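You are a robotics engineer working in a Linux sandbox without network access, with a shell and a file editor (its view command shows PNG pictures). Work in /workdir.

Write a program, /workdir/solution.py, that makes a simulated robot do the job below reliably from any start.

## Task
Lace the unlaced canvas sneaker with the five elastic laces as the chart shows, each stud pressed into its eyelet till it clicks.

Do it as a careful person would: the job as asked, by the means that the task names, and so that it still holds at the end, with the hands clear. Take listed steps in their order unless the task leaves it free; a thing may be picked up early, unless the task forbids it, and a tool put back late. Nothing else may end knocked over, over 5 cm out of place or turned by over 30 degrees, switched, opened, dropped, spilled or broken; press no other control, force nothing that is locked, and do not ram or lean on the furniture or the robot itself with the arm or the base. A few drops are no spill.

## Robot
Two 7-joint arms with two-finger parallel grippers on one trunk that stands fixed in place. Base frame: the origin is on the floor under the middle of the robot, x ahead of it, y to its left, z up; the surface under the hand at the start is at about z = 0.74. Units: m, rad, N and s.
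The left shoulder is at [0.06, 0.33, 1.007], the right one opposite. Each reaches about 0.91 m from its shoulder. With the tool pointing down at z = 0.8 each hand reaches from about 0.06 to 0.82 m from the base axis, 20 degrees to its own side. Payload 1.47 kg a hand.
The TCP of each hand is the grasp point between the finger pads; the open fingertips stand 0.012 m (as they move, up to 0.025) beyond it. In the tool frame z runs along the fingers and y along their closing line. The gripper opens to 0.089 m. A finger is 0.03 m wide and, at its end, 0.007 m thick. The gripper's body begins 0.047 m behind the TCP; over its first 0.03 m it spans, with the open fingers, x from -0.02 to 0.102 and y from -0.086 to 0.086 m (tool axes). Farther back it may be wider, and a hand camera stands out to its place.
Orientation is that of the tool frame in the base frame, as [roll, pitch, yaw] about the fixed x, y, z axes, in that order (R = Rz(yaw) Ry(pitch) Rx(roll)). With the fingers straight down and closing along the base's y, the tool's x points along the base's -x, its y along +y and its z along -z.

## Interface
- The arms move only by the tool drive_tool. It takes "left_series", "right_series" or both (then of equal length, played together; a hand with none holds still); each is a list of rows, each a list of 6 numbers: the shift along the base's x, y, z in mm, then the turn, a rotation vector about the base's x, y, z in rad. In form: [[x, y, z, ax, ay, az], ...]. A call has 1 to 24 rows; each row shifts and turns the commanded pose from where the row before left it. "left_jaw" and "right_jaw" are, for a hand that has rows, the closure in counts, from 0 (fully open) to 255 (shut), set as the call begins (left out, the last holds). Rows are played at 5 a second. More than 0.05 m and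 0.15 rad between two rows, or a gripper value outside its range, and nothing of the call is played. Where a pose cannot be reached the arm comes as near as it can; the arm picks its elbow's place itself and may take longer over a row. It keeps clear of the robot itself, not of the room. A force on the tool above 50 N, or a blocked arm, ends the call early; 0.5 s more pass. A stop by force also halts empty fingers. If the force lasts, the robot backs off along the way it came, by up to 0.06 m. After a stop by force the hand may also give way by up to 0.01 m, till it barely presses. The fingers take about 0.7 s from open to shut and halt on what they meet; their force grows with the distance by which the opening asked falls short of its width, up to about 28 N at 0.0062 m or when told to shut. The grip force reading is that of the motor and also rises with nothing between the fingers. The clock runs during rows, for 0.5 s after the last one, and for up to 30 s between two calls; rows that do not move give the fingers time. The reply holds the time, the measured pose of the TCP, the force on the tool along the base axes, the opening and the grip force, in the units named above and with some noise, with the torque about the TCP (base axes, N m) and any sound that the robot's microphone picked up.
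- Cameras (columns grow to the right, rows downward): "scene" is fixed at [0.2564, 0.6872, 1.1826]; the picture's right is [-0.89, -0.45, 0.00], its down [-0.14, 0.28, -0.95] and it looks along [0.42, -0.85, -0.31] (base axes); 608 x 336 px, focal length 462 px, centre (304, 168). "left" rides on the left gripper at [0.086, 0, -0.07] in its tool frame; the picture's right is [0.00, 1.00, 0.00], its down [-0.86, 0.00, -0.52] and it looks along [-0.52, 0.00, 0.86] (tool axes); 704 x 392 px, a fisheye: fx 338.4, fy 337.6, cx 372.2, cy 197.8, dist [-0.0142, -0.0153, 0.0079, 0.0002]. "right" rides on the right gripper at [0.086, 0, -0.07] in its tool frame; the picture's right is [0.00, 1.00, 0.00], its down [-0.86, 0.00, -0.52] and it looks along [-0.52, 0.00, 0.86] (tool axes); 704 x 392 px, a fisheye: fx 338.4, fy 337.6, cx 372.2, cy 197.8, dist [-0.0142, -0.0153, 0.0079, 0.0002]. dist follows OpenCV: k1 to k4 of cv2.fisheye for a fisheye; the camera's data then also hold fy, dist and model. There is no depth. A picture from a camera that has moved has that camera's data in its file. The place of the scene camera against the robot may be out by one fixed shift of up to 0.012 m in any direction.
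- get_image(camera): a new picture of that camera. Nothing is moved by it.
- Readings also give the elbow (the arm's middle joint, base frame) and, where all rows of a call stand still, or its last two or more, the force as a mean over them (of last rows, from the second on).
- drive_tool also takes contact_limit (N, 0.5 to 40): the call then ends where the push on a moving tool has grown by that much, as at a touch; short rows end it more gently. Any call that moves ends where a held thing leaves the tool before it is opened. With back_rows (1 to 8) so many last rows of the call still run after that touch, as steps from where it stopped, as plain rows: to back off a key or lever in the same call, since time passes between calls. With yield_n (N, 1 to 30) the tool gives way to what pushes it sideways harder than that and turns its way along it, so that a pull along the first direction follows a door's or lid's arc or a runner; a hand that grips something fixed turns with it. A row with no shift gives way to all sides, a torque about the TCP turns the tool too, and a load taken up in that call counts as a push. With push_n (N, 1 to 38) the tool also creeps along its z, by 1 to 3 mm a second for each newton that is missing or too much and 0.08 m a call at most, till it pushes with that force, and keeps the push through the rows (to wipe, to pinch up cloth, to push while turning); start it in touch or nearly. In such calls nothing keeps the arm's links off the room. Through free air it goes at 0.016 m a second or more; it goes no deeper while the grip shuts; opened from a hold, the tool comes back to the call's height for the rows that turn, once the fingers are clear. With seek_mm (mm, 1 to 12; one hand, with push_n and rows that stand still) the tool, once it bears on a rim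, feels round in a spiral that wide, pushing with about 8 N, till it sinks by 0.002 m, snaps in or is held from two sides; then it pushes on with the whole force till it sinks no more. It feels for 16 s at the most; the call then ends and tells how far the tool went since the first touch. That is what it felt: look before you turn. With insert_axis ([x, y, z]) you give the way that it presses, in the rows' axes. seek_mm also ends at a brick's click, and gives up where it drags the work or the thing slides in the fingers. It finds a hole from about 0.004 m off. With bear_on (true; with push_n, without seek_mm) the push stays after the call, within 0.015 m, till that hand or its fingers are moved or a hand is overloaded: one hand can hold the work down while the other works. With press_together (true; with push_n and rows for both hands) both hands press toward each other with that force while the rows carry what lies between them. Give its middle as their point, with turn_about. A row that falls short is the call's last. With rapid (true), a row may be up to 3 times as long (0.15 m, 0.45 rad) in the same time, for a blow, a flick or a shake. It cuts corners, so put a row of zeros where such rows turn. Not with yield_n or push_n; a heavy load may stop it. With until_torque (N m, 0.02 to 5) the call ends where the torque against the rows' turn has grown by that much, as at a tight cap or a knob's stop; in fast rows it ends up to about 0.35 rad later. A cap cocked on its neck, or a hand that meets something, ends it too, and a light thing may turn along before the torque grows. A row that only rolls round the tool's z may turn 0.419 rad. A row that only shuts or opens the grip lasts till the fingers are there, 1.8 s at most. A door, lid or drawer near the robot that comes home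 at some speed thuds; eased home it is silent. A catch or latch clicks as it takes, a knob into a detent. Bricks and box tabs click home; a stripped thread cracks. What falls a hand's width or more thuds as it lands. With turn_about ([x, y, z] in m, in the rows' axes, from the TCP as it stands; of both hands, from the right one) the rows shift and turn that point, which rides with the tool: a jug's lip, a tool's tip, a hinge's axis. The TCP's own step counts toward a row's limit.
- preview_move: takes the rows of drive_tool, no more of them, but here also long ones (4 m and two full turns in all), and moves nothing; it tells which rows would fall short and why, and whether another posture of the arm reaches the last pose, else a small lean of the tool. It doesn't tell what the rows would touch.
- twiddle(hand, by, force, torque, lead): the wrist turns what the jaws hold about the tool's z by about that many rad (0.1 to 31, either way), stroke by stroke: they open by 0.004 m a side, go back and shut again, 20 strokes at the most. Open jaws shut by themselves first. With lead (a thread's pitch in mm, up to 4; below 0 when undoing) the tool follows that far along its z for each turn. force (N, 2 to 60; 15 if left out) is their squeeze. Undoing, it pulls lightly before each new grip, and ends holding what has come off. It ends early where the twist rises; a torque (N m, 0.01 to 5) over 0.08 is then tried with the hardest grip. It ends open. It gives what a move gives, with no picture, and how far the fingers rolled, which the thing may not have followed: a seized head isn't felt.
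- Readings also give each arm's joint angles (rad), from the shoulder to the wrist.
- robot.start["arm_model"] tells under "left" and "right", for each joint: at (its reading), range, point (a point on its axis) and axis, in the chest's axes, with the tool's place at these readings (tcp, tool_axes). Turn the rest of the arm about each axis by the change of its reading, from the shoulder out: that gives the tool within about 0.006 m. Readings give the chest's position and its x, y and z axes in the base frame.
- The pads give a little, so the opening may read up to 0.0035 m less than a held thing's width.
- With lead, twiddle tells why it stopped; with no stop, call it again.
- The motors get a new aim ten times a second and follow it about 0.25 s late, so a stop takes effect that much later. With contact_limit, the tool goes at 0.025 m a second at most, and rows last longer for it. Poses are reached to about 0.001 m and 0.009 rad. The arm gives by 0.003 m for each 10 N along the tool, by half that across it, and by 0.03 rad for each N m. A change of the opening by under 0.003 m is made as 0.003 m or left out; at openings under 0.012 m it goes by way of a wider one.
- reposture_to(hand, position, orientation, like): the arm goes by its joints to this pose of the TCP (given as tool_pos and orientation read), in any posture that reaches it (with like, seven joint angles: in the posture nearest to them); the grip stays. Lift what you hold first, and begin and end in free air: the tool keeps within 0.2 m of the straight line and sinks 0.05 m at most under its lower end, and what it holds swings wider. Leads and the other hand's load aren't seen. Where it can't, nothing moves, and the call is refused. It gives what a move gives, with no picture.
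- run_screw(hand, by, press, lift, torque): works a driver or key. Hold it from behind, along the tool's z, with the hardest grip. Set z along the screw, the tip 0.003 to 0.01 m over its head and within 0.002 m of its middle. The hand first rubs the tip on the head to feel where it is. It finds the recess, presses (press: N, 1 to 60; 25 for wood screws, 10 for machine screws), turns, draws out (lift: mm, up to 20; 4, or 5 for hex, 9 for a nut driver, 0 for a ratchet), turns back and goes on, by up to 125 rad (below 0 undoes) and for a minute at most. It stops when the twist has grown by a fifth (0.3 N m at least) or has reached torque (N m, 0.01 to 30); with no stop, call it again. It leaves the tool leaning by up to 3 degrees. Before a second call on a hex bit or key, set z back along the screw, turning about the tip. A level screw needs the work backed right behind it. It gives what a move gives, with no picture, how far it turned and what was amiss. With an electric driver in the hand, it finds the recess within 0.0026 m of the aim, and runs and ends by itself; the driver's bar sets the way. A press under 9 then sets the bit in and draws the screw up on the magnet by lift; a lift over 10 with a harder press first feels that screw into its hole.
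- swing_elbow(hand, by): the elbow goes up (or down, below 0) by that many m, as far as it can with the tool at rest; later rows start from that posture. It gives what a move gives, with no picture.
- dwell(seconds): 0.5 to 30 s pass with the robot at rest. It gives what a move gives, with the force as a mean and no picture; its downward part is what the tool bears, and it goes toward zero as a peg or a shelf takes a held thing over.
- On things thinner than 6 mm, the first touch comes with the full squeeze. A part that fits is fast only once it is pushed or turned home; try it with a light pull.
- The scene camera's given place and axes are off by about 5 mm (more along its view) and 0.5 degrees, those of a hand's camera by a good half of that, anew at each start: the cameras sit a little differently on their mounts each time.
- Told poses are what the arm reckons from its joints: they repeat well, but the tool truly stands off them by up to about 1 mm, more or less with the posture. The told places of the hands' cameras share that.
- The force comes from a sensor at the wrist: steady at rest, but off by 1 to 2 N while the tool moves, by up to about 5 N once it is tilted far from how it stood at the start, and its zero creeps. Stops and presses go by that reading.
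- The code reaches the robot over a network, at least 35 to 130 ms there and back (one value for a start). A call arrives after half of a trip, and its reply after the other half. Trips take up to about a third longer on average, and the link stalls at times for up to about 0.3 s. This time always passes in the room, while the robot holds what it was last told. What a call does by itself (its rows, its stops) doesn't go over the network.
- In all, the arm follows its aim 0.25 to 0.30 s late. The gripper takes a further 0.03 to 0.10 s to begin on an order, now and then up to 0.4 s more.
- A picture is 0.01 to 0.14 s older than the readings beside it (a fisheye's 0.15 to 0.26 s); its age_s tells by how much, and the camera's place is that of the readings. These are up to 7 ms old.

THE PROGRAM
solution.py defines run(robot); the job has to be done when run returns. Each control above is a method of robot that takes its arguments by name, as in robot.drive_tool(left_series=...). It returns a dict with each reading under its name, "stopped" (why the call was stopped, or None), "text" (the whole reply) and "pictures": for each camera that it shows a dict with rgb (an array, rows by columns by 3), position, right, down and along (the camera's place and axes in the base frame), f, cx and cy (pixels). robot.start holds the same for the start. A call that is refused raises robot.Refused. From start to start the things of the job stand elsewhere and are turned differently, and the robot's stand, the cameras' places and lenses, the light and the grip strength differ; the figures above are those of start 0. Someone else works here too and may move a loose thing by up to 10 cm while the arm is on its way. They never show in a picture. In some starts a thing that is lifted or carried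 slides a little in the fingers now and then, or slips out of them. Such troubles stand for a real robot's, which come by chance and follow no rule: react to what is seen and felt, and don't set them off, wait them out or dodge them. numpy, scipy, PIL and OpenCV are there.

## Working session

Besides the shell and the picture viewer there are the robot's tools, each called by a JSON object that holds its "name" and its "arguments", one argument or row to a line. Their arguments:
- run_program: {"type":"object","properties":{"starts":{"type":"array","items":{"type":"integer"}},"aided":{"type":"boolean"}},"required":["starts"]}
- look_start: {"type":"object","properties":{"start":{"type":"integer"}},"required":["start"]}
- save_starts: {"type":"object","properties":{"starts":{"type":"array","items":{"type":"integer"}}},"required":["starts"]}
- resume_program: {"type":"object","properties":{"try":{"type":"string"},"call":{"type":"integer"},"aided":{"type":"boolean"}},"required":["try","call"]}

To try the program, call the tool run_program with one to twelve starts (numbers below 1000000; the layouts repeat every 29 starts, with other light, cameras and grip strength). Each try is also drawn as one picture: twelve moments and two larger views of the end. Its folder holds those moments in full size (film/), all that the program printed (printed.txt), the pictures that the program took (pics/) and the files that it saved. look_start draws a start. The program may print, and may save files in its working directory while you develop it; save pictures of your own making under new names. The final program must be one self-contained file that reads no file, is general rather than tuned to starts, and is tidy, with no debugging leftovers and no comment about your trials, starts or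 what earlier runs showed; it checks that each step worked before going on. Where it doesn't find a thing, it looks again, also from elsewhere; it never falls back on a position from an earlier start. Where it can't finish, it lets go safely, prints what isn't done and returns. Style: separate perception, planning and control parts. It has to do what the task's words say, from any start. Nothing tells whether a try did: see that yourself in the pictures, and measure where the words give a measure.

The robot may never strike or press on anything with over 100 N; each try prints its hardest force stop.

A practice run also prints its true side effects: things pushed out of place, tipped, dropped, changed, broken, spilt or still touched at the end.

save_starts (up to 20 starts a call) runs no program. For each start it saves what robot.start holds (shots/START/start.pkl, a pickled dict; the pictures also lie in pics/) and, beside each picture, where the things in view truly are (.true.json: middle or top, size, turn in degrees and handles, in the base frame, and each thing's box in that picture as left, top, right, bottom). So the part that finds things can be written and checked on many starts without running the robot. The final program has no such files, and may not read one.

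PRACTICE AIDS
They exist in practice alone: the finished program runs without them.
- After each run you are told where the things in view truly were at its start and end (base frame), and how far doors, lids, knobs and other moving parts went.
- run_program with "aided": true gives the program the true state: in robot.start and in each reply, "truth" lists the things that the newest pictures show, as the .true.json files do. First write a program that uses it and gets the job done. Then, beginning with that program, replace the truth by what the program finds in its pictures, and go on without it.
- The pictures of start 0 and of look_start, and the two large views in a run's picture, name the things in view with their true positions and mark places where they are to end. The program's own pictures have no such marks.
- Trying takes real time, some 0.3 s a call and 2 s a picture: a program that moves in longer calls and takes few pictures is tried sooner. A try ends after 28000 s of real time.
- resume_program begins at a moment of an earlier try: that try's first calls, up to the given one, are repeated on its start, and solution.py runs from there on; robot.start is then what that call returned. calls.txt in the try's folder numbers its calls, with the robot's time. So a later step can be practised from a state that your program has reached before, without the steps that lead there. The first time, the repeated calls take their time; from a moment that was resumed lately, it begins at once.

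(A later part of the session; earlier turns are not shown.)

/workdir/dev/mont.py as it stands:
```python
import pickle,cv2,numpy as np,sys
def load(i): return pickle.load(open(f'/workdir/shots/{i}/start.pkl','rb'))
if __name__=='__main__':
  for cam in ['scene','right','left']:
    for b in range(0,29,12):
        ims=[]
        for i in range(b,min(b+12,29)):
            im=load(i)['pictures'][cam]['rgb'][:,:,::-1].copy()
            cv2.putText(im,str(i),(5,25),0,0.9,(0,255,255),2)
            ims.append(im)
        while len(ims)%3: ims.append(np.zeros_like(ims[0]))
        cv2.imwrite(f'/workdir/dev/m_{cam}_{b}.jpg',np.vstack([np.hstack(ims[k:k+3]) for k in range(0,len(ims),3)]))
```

View /workdir/dev/m_scene_0.jpg

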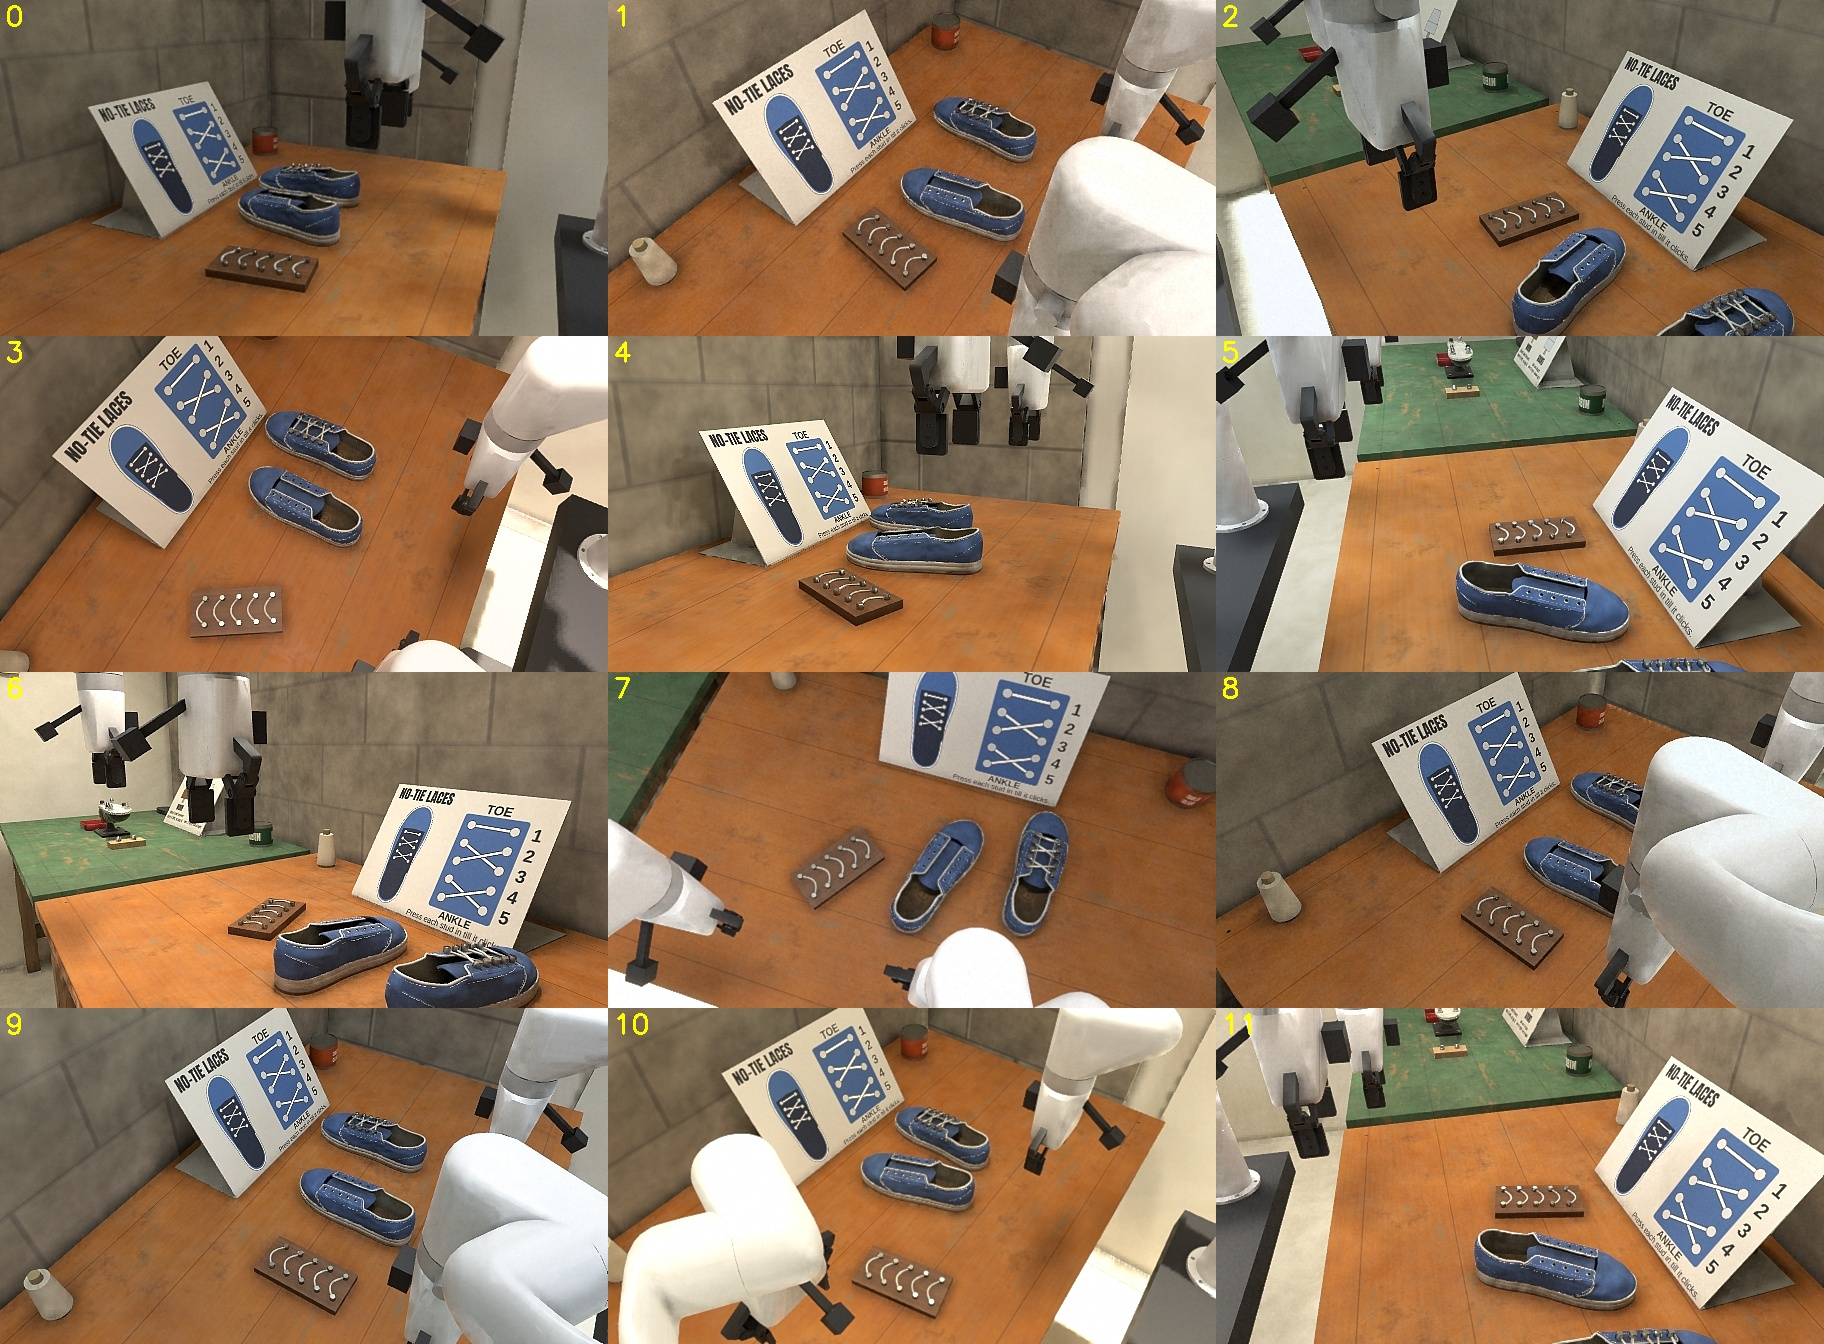

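View /workdir/dev/m_scene_12.jpg

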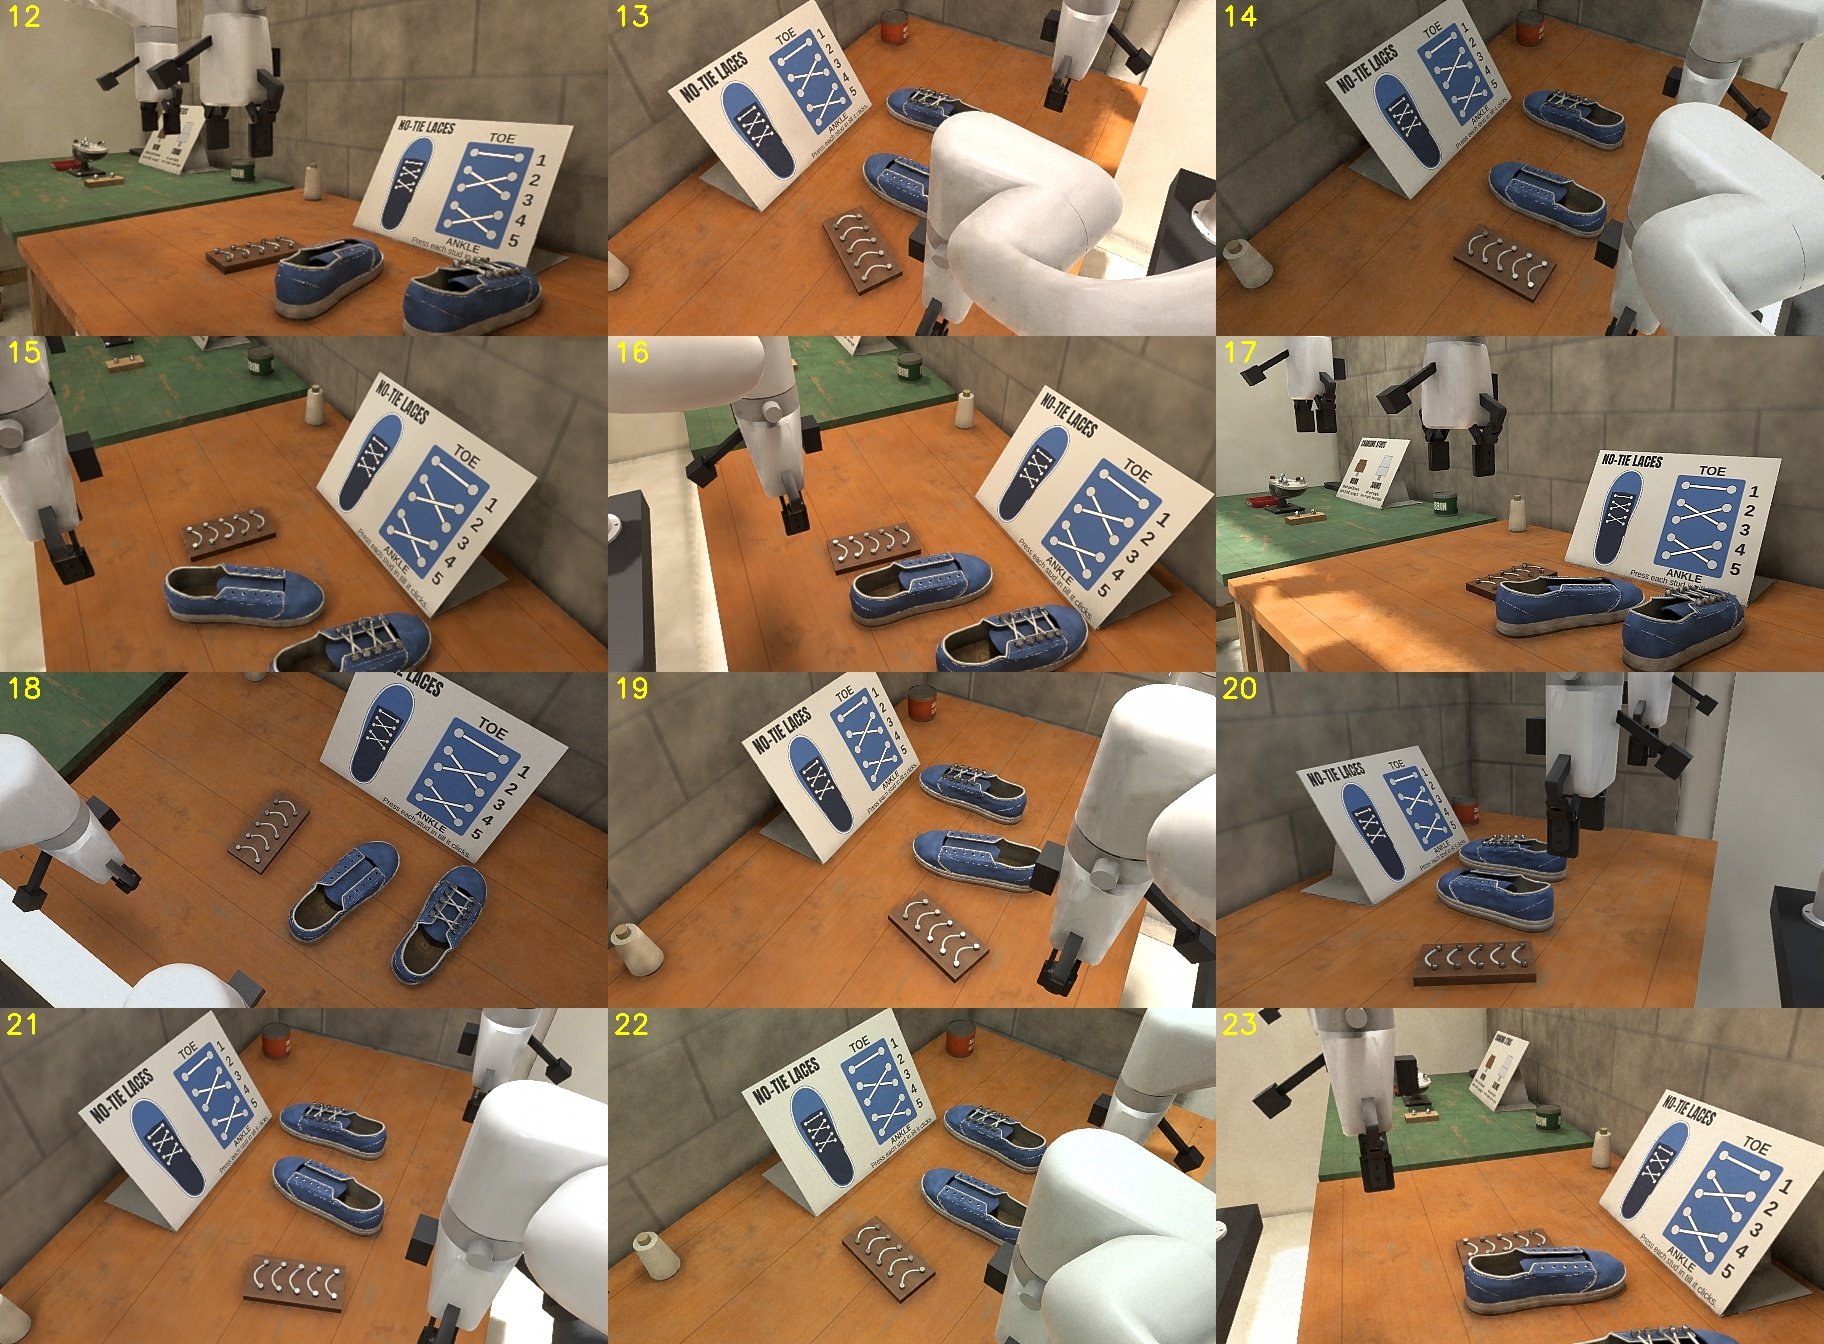

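View /workdir/dev/m_scene_24.jpg

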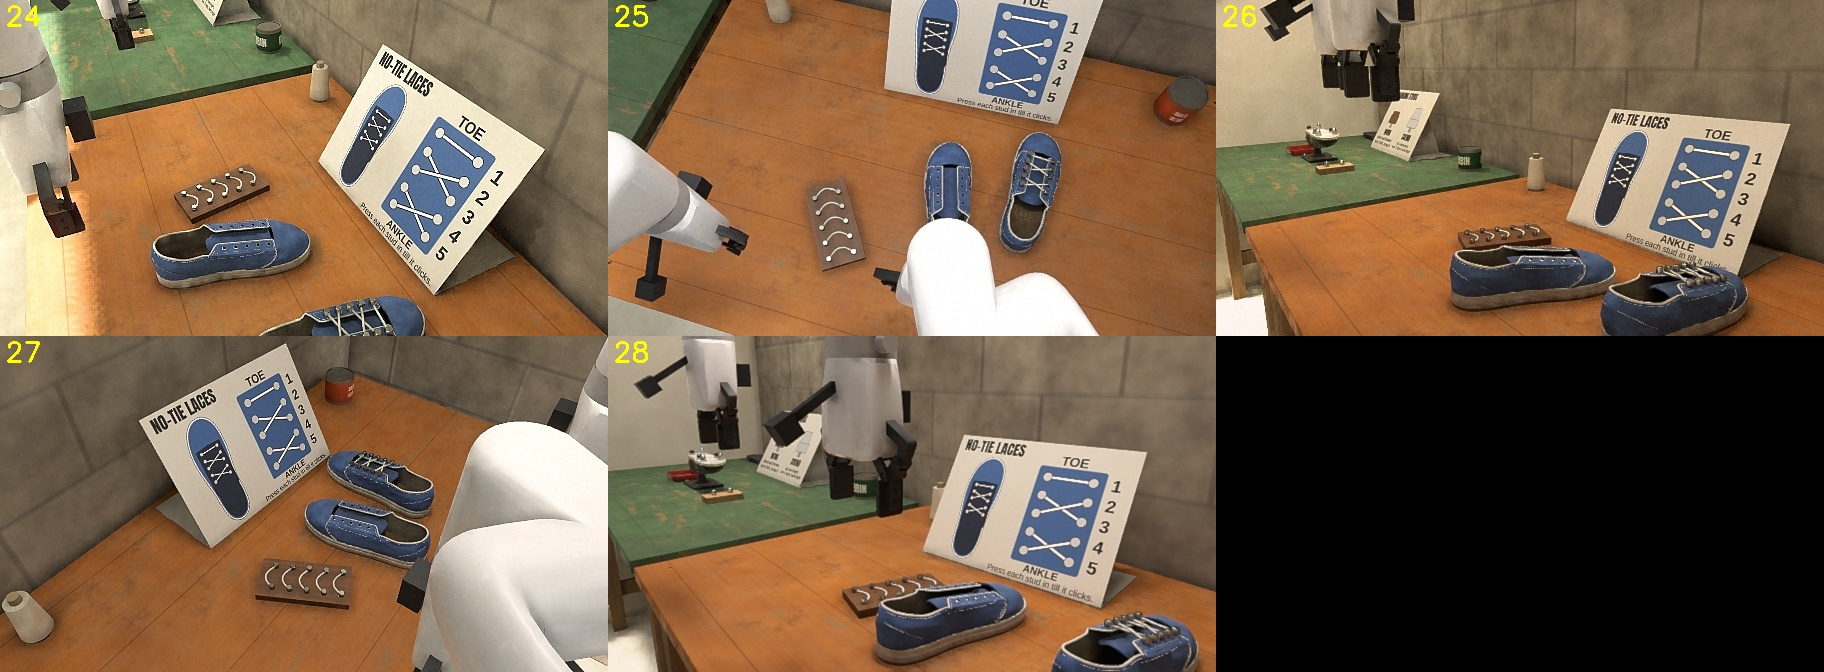

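View /workdir/dev/m_right_0.jpg

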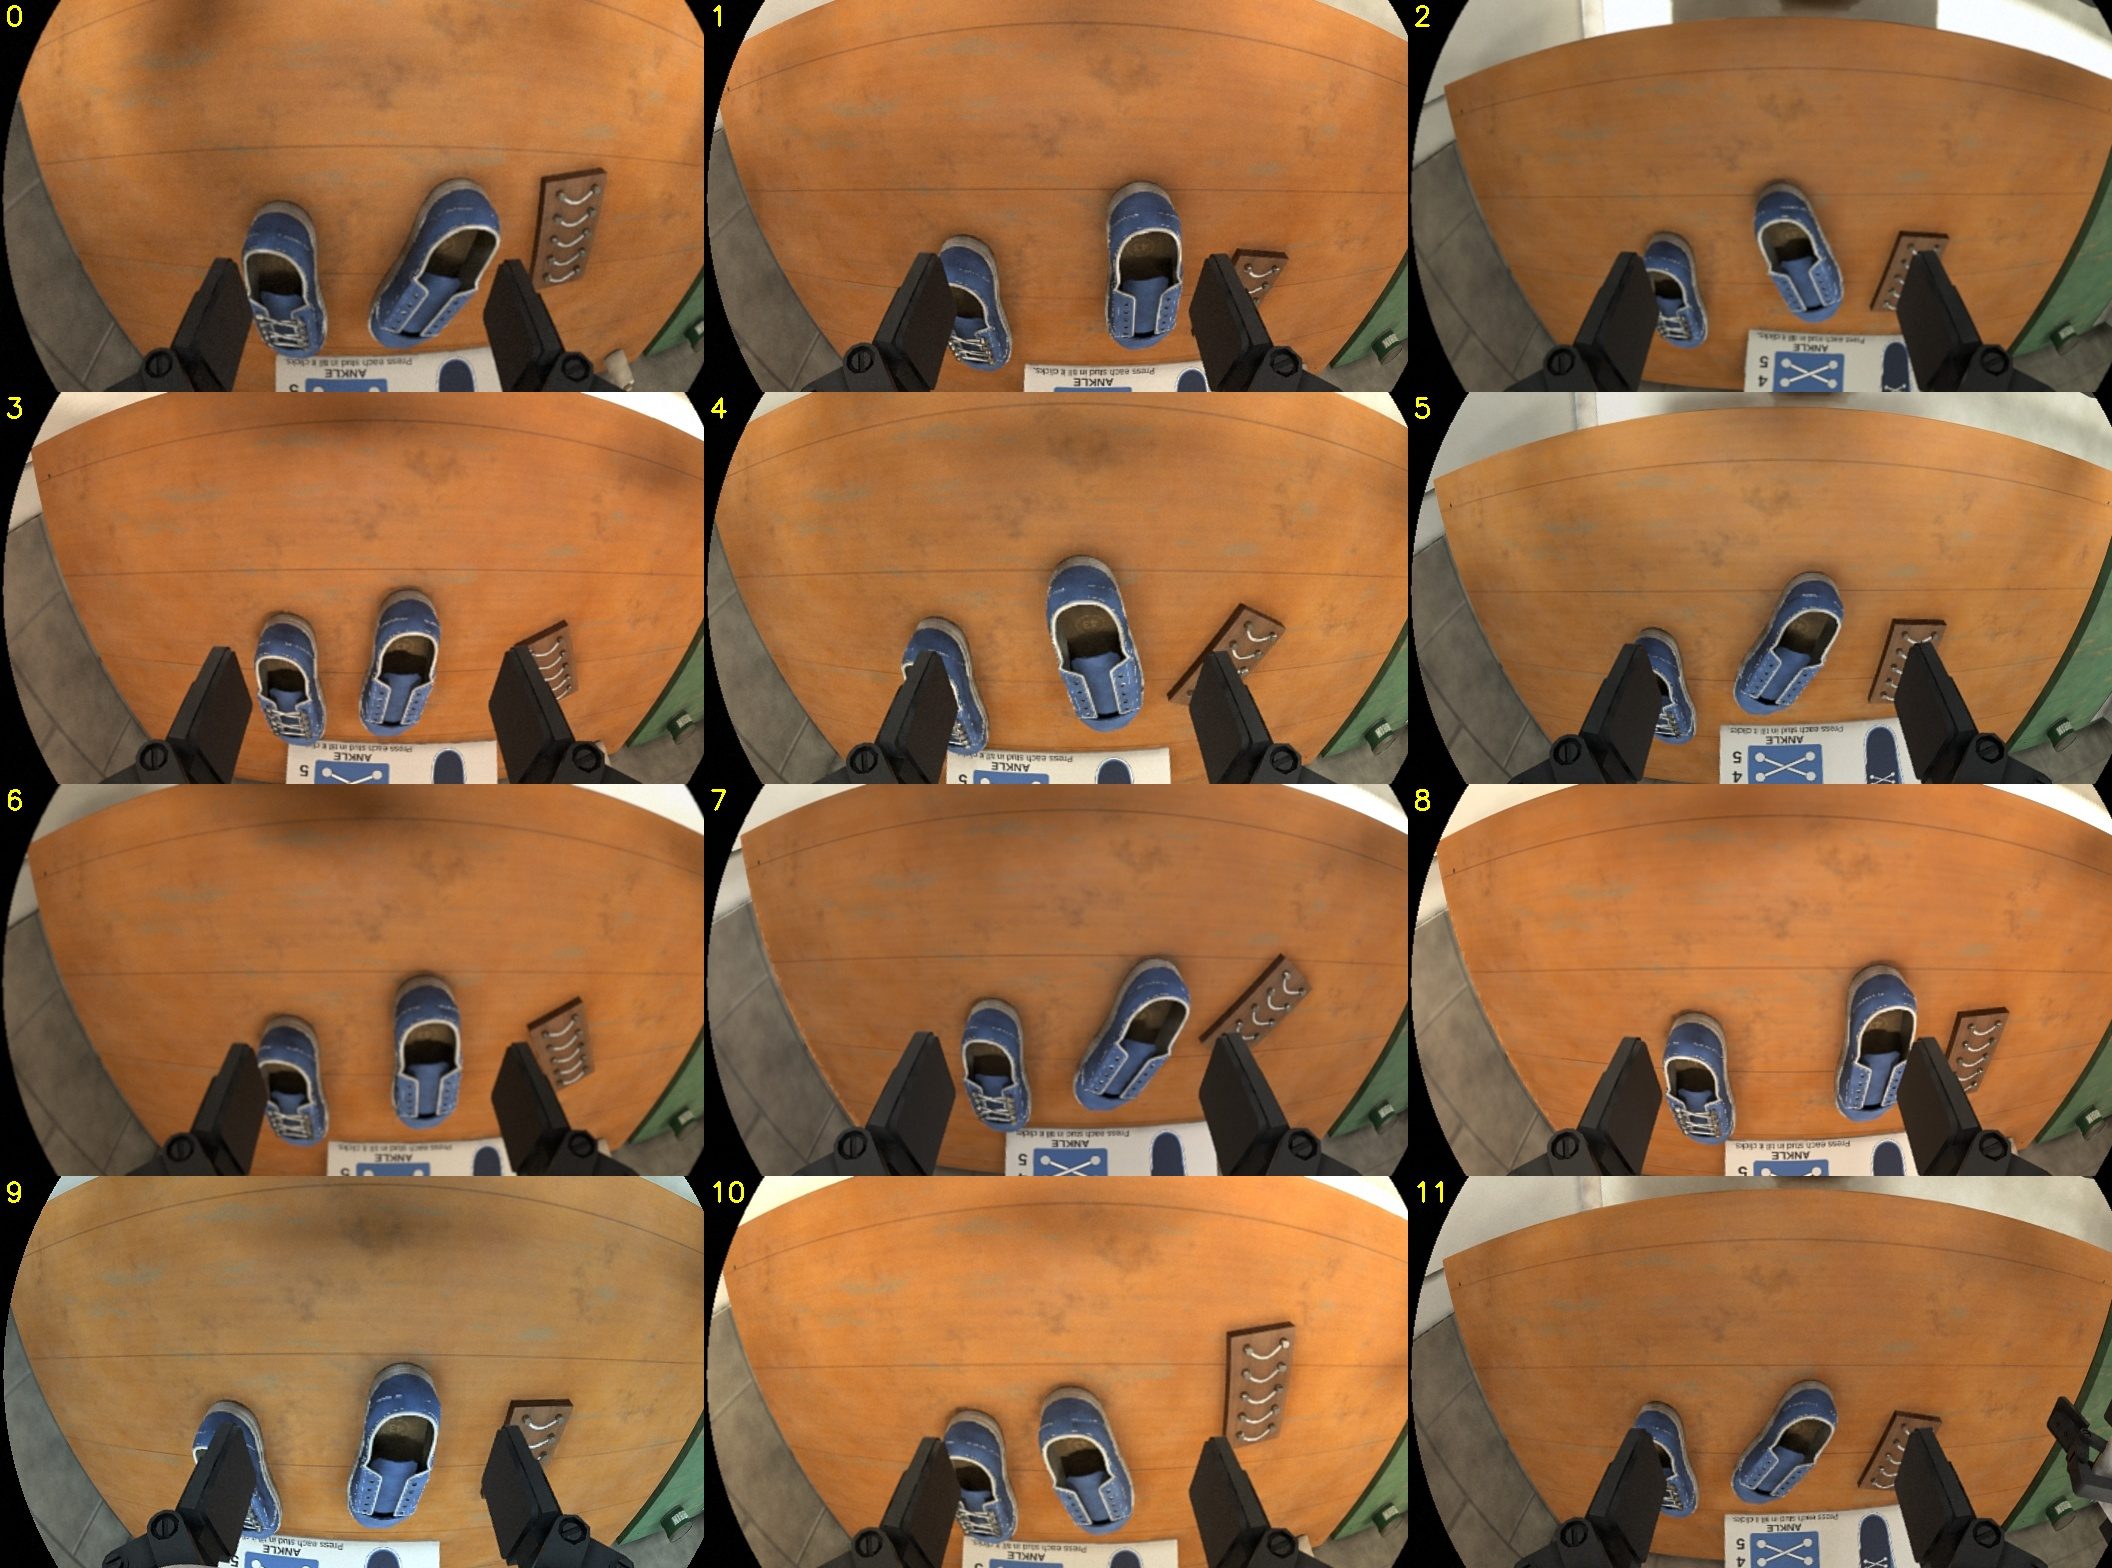

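```bash
cd /workdir; python3 - <<'E'
import sys; sys.path.insert(0,'dev')
from mont import *
a=load(6)['pictures']['scene']['rgb'][100:336,330:608,::-1]
b=load(15)['pictures']['scene']['rgb'][100:336,150:428,::-1]
im=np.hstack([a,b]); cv2.imwrite('dev/z.png',cv2.resize(im,None,fx=3.5,fy=3.5,interpolation=cv2.INTER_CUBIC))
E
python3 - <<'E'
import json,pickle
for i in range(29):
    s=pickle.load(open(f'/workdir/shots/{i}/start.pkl','rb'))
    names=set()
    sh=[]
    for c in ['scene','right','left']:
        t=json.load(open(f'/workdir/shots/{i}/pics/000_{c}.true.json'))['things']
        names|={x['name'] for x in t}
        sh+=[(x['name'][:7],x['centre'][:2],x['yaw']) for x in t if 'sneaker' in x['name']]
    p=s['pictures']['right']
    print(i,s['chest position'],s['chest axes'][0],p['f'],p['cx'],p['cy'],p['dist'],names-{'lace stud','elastic lace'},sh[:1])
E
```

```text
0 [0.0001, -0.0001, 1.0071] [1.0, -0.0002, 0.0] 338.4 372.2 197.8 [-0.0142 -0.0153  0.0079  0.0002] {'unlaced canvas sneaker'} [('unlaced', [0.707, -0.128], -106.0)]
1 [0.0, -0.0001, 1.0069] [1.0, -0.0002, 0.0] 338.4 372.2 197.8 [-0.0142 -0.0153  0.0079  0.0002] {'unlaced canvas sneaker'} [('unlaced', [0.662, -0.073], -83.0)]
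2 [0.0, -0.0001, 1.0073] [1.0, -0.0002, 0.0] 338.4 372.2 197.8 [-0.0142 -0.0153  0.0079  0.0002] {'lace holder', 'unlaced canvas sneaker'} [('unlaced', [0.648, -0.087], -72.0)]
3 [0.0, 0.0, 1.0071] [1.0, -0.0002, 0.0] 338.4 372.2 197.8 [-0.0142 -0.0153  0.0079  0.0002] {'lace holder'} []
4 [-0.0001, -0.0, 1.0069] [1.0, 0.0, 0.0] 338.4 372.2 197.8 [-0.0142 -0.0153  0.0079  0.0002] {'unlaced canvas sneaker'} [('unlaced', [0.653, -0.092], -78.0)]
5 [-0.0, 0.0001, 1.0071] [1.0, -0.0002, 0.0] 338.4 372.2 197.8 [-0.0142 -0.0153  0.0079  0.0002] {'unlaced canvas sneaker'} [('unlaced', [0.637, -0.097], -112.0)]
6 [0.0, -0.0, 1.0071] [1.0, -0.0002, 0.0] 338.4 372.2 197.8 [-0.0142 -0.0153  0.0079  0.0002] {'unlaced canvas sneaker'} [('unlaced', [0.678, -0.114], -85.0)]
7 [0.0, -0.0, 1.007] [1.0, -0.0002, 0.0] 338.4 372.2 197.8 [-0.0142 -0.0153  0.0079  0.0002] {'lace holder'} []
8 [-0.0001, -0.0001, 1.0069] [1.0, -0.0002, 0.0] 338.4 372.2 197.8 [-0.0142 -0.0153  0.0079  0.0002] {'unlaced canvas sneaker'} [('unlaced', [0.668, -0.056], -86.0)]
9 [0.0001, 0.0, 1.007] [1.0, -0.0002, 0.0] 338.4 372.2 197.8 [-0.0142 -0.0153  0.0079  0.0002] {'unlaced canvas sneaker'} [('unlaced', [0.684, -0.093], -96.0)]
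10 [0.0, 0.0002, 1.0072] [1.0, -0.0002, 0.0] 338.4 372.2 197.8 [-0.0142 -0.0153  0.0079  0.0002] {'lace holder'} []
11 [-0.0001, -0.0, 1.0068] [1.0, -0.0002, 0.0] 338.4 372.2 197.8 [-0.0142 -0.0153  0.0079  0.0002] {'lace holder'} []
12 [0.0001, -0.0, 1.007] [1.0, -0.0002, 0.0] 338.4 372.2 197.8 [-0.0142 -0.0153  0.0079  0.0002] {'lace holder'} []
13 [-0.0003, 0.0, 1.0071] [1.0, -0.0002, 0.0] 338.4 372.2 197.8 [-0.0142 -0.0153  0.0079  0.0002] {'lace holder'} []
14 [-0.0, 0.0001, 1.007] [1.0, 0.0, 0.0] 338.4 372.2 197.8 [-0.0142 -0.0153  0.0079  0.0002] {'unlaced canvas sneaker'} [('unlaced', [0.67, -0.046], -91.0)]
15 [-0.0, -0.0, 1.0069] [1.0, -0.0002, 0.0] 338.4 372.2 197.8 [-0.0142 -0.0153  0.0079  0.0002] {'lace holder', 'unlaced canvas sneaker'} [('unlaced', [0.632, -0.117], -117.0)]
16 [-0.0002, -0.0, 1.007] [1.0, -0.0002, 0.0] 338.4 372.2 197.8 [-0.0142 -0.0153  0.0079  0.0002] {'unlaced canvas sneaker'} [('unlaced', [0.656, -0.129], -93.0)]
17 [0.0001, -0.0, 1.0073] [1.0, 0.0, 0.0] 338.4 372.2 197.8 [-0.0142 -0.0153  0.0079  0.0002] {'laced canvas sneaker', 'lace holder', 'unlaced canvas sneaker'} [('unlaced', [0.674, -0.13], -112.0)]
18 [0.0001, -0.0002, 1.0071] [1.0, -0.0002, 0.0] 338.4 372.2 197.8 [-0.0142 -0.0153  0.0079  0.0002] {'lace holder'} []
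19 [0.0001, 0.0, 1.0069] [1.0, -0.0002, 0.0] 338.4 372.2 197.8 [-0.0142 -0.0153  0.0079  0.0002] {'lace holder'} []
20 [-0.0, -0.0, 1.0071] [1.0, -0.0002, 0.0] 338.4 372.2 197.8 [-0.0142 -0.0153  0.0079  0.0002] {'lace holder'} []
21 [-0.0, 0.0001, 1.0069] [1.0, -0.0002, 0.0] 338.4 372.2 197.8 [-0.0142 -0.0153  0.0079  0.0002] {'unlaced canvas sneaker'} [('unlaced', [0.673, -0.108], -103.0)]
22 [-0.0002, -0.0001, 1.007] [1.0, 0.0, 0.0] 338.4 372.2 197.8 [-0.0142 -0.0153  0.0079  0.0002] {'unlaced canvas sneaker'} [('unlaced', [0.65, -0.098], -90.0)]
23 [0.0001, -0.0, 1.0069] [1.0, -0.0002, 0.0] 338.4 372.2 197.8 [-0.0142 -0.0153  0.0079  0.0002] {'unlaced canvas sneaker'} [('unlaced', [0.69, -0.074], -94.0)]
24 [0.0001, -0.0, 1.0071] [1.0, -0.0002, 0.0] 338.4 372.2 197.8 [-0.0142 -0.0153  0.0079  0.0002] {'unlaced canvas sneaker'} [('unlaced', [0.646, -0.07], -100.0)]
25 [0.0001, -0.0001, 1.007] [1.0, -0.0002, 0.0] 338.4 372.2 197.8 [-0.0142 -0.0153  0.0079  0.0002] {'lace holder'} []
26 [0.0, -0.0001, 1.007] [1.0, -0.0002, 0.0] 338.4 372.2 197.8 [-0.0142 -0.0153  0.0079  0.0002] {'unlaced canvas sneaker'} [('unlaced', [0.632, -0.109], -110.0)]
27 [-0.0, 0.0001, 1.007] [1.0, -0.0002, 0.0] 338.4 372.2 197.8 [-0.0142 -0.0153  0.0079  0.0002] set() []
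28 [0.0001, -0.0001, 1.007] [1.0, 0.0, 0.0] 338.4 372.2 197.8 [-0.0142 -0.0153  0.0079  0.0002] {'lace holder', 'unlaced canvas sneaker'} [('unlaced', [0.642, -0.074], -95.0)]
```

View /workdir/dev/z.png

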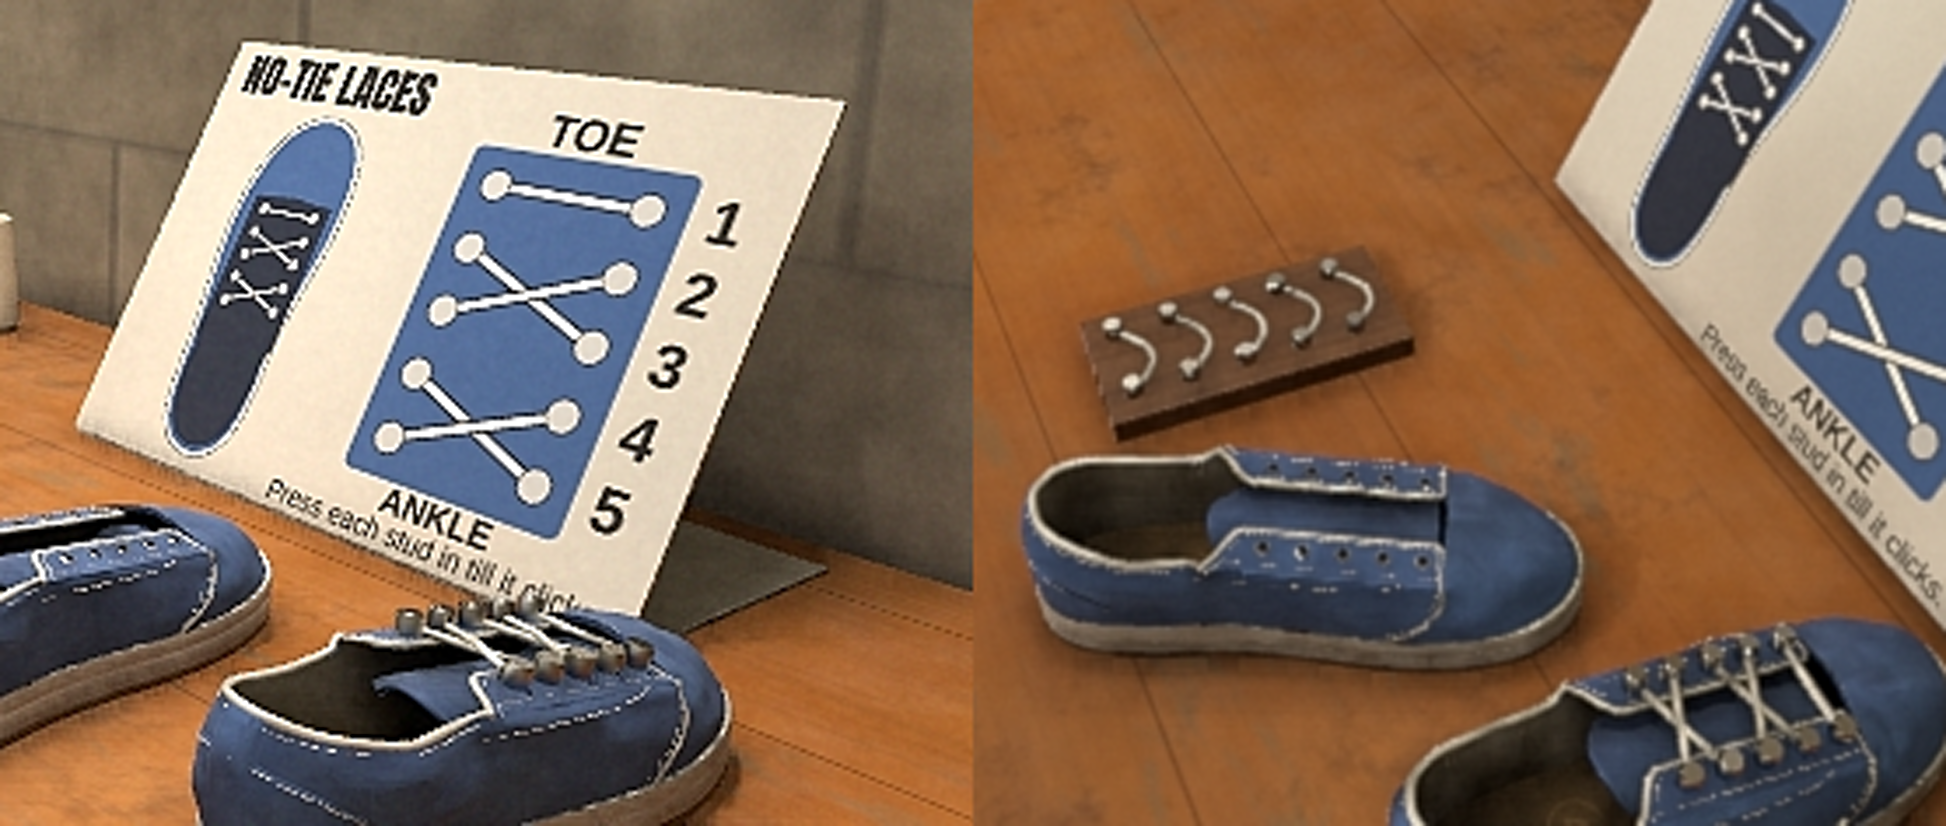

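```bash
cd /workdir; cat > dev/base.py <<'E'
import pickle, time
import numpy as np, cv2
from scipy.spatial.transform import Rotation as Rot

DOWN = np.array([[-1., 0, 0], [0, 1, 0], [0, 0, -1]])
def Rz(a): return Rot.from_rotvec([0, 0, a]).as_matrix()
def Ry(a): return Rot.from_rotvec([0, a, 0]).as_matrix()
def Rx(a): return Rot.from_rotvec([a, 0, 0]).as_matrix()
D = np.pi/180

class Bot:
    def __init__(s, robot):
        s.r = robot; s.last = robot.start; s.log = []
    def pose(s, h):
        return np.array(s.last[h+'_tool_pos']), Rot.from_euler('xyz', s.last[h+'_orientation']).as_matrix()
    def call(s, name, **k):
        s.last = getattr(s.r, name)(**k)
        return s.last
    def show(s, h, tag=''):
        l = s.last
        print(tag, 't', l['time_s'], l[h+'_tool_pos'], l[h+'_orientation'], 'F', l[h+'_wrist_force'], 'T', l[h+'_torque'], 'gap', l[h+'_finger_gap'], l[h+'_grasp_force'], l['stopped'], {k: v for k, v in l.items() if not k.startswith(('left', 'right', 'chest', 'text', 'pictures', 'truth', 'time_s', 'stopped', 'arm_model'))})
    def rows(s, h, p, R, step=0.03, astep=0.12, n=None):
        p0, R0 = s.pose(h)
        d = np.asarray(p)-p0; w = Rot.from_matrix(R@R0.T).as_rotvec()
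        n = n or max(1, int(np.ceil(max(np.linalg.norm(d)/step, np.linalg.norm(w)/astep))))
        return [list(map(float, np.r_[d/n*1000, w/n]))]*n
    def move(s, h, p, R, jaw=None, step=0.03, astep=0.12, still=1, **k):
        rows = s.rows(h, p, R, step, astep)+[[0.]*6]*still
        for i in range(0, len(rows), 24):
            a = {h+'_series': rows[i:i+24]}
            if jaw is not None: a[h+'_jaw'] = jaw
            s.call('drive_tool', **a, **k)
            if s.last['stopped']: break
        return s.last
    def jaw(s, h, j, n=4):
        return s.call('drive_tool', **{h+'_series': [[0.]*6]*n, h+'_jaw': j})
    def pic(s, cam, tag=''):
        r = s.r.get_image(camera=cam)
        if 'left_tool_pos' in r: s.last = r
        p = dict(r['pictures'][cam]); p['tag'] = tag; p['cam'] = cam
        p['read'] = {k: v for k, v in r.items() if k != 'pictures'}
        s.log.append(p)
        return p
    def save(s):
        pickle.dump(s.log, open('log.pkl', 'wb'))
E
cat > dev/e1.py <<'E'
def run(robot):
    b = Bot(robot)
    h = 'right'
    print(robot.start.get('truth'))
    try:
        b.move(h, [0.70, -0.125, 0.92], Rz(-16*D)@DOWN); b.show(h); print(b.last['text']); print(b.last.keys())
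        b.pic(h); print(b.last['text'])
        b.move(h, [0.76, -0.143, 0.87], Rz(-16*D)@DOWN); b.show(h); b.pic(h)
        b.move(h, [0.76, -0.143, 0.845], Rz(-16*D)@DOWN); b.show(h); b.pic(h)
        b.move(h, [0.79, -0.15, 0.86], Rz(-16*D)@Ry(25*D)@DOWN); b.show(h); b.pic(h)
        b.move(h, [0.74, -0.135, 0.86], Rz(40*D)@DOWN); b.show(h); b.pic(h)
        b.move(h, [0.74, -0.135, 0.86], Rz(74*D)@DOWN); b.show(h); b.pic(h)
        b.move(h, [0.74, -0.135, 0.86], Rz(-60*D)@DOWN); b.show(h); b.pic(h)
        b.move(h, [0.76, -0.33, 0.87], DOWN); b.show(h); b.pic(h)
        b.move(h, [0.76, -0.33, 0.87], Rz(70*D)@DOWN); b.show(h); b.pic(h)
        b.move(h, [0.6, -0.2, 0.92], DOWN); b.show(h)
        b.move(h, [0.6, 0.05, 0.92], Rz(10*D)@DOWN); b.show(h); b.pic(h)
        b.move(h, [0.66, 0.06, 0.83], Rz(10*D)@DOWN); b.show(h); b.pic(h)
        b.move(h, [0.63, 0.055, 0.795], Rz(10*D)@DOWN); b.show(h); b.pic(h)
        b.move(h, [0.60, 0.055, 0.80], Rz(10*D)@Ry(-25*D)@DOWN); b.show(h); b.pic(h)
        b.move(h, [0.63, 0.055, 0.795], Rz(100*D)@DOWN); b.show(h); b.pic(h)
        b.move(h, [0.5, -0.05, 0.85], DOWN); b.show(h)
        for j in (128, 180, 200, 220, 255):
            b.jaw(h, j); b.show(h, j); b.pic(h)
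        b.move('left', [0.5, 0.12, 0.84], Rz(-90*D)@Ry(-40*D)@DOWN); b.show('left'); b.pic('left')
    finally:
        b.save()
E
cat dev/base.py dev/e1.py > solution.py
```

```text
(no output)
```

{"name": "run_program", "arguments": {
  "starts": [0],
  "aided": true
}}

```text
start 0: the program ran to its end; ended at 45 s after 42 calls; force stops 0; side effects: none; picture: runs/003_start0/film.png
truly, at the start (base frame, m): elastic lace middle [0.585, 0.051, 0.758]; lace stud middle [0.571, 0.075, 0.757], turned -80.0 degrees; lace stud middle [0.58, 0.024, 0.757], turned -80.0 degrees; elastic lace middle [0.619, 0.057, 0.758]; lace stud middle [0.605, 0.081, 0.757], turned -80.0 degrees; lace stud middle [0.614, 0.03, 0.757], turned -80.0 degrees; elastic lace middle [0.652, 0.063, 0.758]; lace stud middle [0.638, 0.087, 0.757], turned -80.0 degrees; lace stud middle [0.647, 0.036, 0.757], turned -80.0 degrees; elastic lace middle [0.686, 0.069, 0.758]; lace stud middle [0.672, 0.093, 0.757], turned -80.0 degrees; lace stud middle [0.681, 0.042, 0.757], turned -80.0 degrees; elastic lace middle [0.719, 0.075, 0.758]; lace stud middle [0.705, 0.099, 0.757], turned -80.0 degrees; lace stud middle [0.714, 0.048, 0.757], turned -80.0 degrees; unlaced canvas sneaker middle [0.707, -0.128, 0.781], turned -106.0 degrees
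truly, at the end (base frame, m): elastic lace middle [0.585, 0.051, 0.758]; lace stud middle [0.571, 0.075, 0.757], turned -80.0 degrees; lace stud middle [0.58, 0.024, 0.757], turned -80.0 degrees; elastic lace middle [0.619, 0.057, 0.758]; lace stud middle [0.605, 0.081, 0.757], turned -80.0 degrees; lace stud middle [0.614, 0.03, 0.757], turned -80.0 degrees; elastic lace middle [0.652, 0.063, 0.758]; lace stud middle [0.638, 0.087, 0.757], turned -80.0 degrees; lace stud middle [0.647, 0.036, 0.757], turned -80.0 degrees; elastic lace middle [0.686, 0.069, 0.758]; lace stud middle [0.672, 0.093, 0.757], turned -80.0 degrees; lace stud middle [0.681, 0.042, 0.757], turned -80.0 degrees; elastic lace middle [0.719, 0.075, 0.758]; lace stud middle [0.705, 0.099, 0.757], turned -80.0 degrees; lace stud middle [0.714, 0.048, 0.757], turned -80.0 degrees; lace holder middle [0.649, 0.062, 0.748], turned -80.0 degrees
, 1.0]]
 t 3.7 [0.7474, -0.1389, 0.8805] [3.141, 0.002, 2.864] F [0.0, 0.1, 0.2] T [-0.02, -0.01, -0.01] gap 0.0887 0.1 None {}
 t 4.8 [0.7519, -0.1425, 0.8618] [3.142, 0.002, 2.855] F [-0.1, -0.2, -0.1] T [0.02, -0.02, 0.0] gap 0.0887 0.0 None {}
 t 5.7 [0.752, -0.1425, 0.8621] [3.14, 0.002, 2.855] F [0.0, -0.3, -0.2] T [0.04, -0.01, 0.0] gap 0.0887 0.0 None {}
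 t 8.7 [0.742, -0.1382, 0.861] [-3.142, 0.0, -2.641] F [0.1, 0.0, -0.3] T [-0.01, 0.0, 0.0] gap 0.0887 0.1 None {}
 t 9.6 [0.74, -0.1366, 0.8596] [-3.142, 0.0, -2.63] F [-0.3, -0.2, 0.1] T [0.02, -0.05, 0.0] gap 0.0887 0.1 None {}
 t 13.1 [0.7403, -0.1353, 0.8608] [-3.14, 0.007, 2.1] F [0.1, -0.2, -0.1] T [0.03, 0.01, 0.0] gap 0.0887 0.1 None {}
 t 15.9 [0.7599, -0.3306, 0.8691] [3.138, 0.0, 3.14] F [-0.1, 0.1, -0.3] T [-0.01, -0.02, 0.0] gap 0.0887 0.0 None {}
 t 17.2 [0.759, -0.3294, 0.8694] [-3.136, 0.002, -2.864] F [0.1, -0.1, 0.0] T [0.01, 0.01, 0.0] gap 0.0887 0.1 None {}
 t 19.7 [0.5995, -0.1997, 0.9203] [3.14, 0.0, 3.141] F [0.4, -0.4, 0.1] T [0.07, 0.05, 0.0] gap 0.0887 0.1 None {}
 t 22.3 [0.6001, 0.0498, 0.92] [3.136, -0.002, -2.971] F [-0.2, 0.1, -0.3] T [-0.03, -0.04, 0.0] gap 0.0887 0.1 None {}
 t 24.0 [0.6611, 0.0592, 0.8299] [-3.14, 0.002, -2.97] F [0.0, -0.4, -0.1] T [0.06, 0.0, 0.0] gap 0.0887 0.0 None {}
 t 25.3 [0.6298, 0.0555, 0.7946] [3.141, -0.001, -2.965] F [0.0, -0.2, -0.3] T [0.04, -0.01, 0.0] gap 0.0887 0.1 None {}
 t 27.0 [0.5998, 0.055, 0.8005] [3.14, 0.437, -2.969] F [0.1, 0.1, 0.1] T [-0.01, 0.01, -0.01] gap 0.0887 0.0 None {}
 t 29.5 [0.6181, 0.0557, 0.7974] [-3.047, 0.169, -2.007] F [0.0, 0.0, 0.2] T [-0.01, -0.01, -0.01] gap 0.0887 0.0 None {}
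 t 32.4 [0.4997, -0.0512, 0.8505] [3.137, 0.003, 3.14] F [-0.3, 0.0, -0.1] T [-0.01, -0.06, 0.0] gap 0.0887 0.1 None {}
128 t 34.2 [0.5001, -0.0506, 0.8507] [3.138, 0.0, 3.14] F [-0.1, -0.2, -0.5] T [0.02, -0.02, 0.0] gap 0.0445 0.1 None {}
180 t 35.9 [0.5001, -0.0506, 0.8507] [3.138, 0.0, 3.14] F [0.0, -0.1, -0.3] T [0.01, -0.01, 0.0] gap 0.0265 0.1 None {}
200 t 37.6 [0.5001, -0.0506, 0.8507] [3.138, 0.0, 3.14] F [0.1, -0.1, -0.3] T [0.0, 0.01, 0.0] gap 0.0192 0.1 None {}
220 t 39.4 [0.5001, -0.0506, 0.8507] [3.138, 0.0, 3.14] F [0.1, -0.2, -0.3] T [0.02, 0.01, 0.0] gap 0.0125 0.1 None {}
255 t 41.0 [0.5001, -0.0506, 0.8507] [3.138, 0.0, 3.14] F [0.0, -0.2, -0.2] T [0.03, -0.01, 0.0] gap 0.0 20.0 None {}
 t 44.9 [0.4673, 0.1559, 0.9102] [-3.004, 0.503, 2.103] F [0.1, -0.1, -0.1] T [-0.01, -0.01, 0.0] gap 0.0887 0.1 None {}
```

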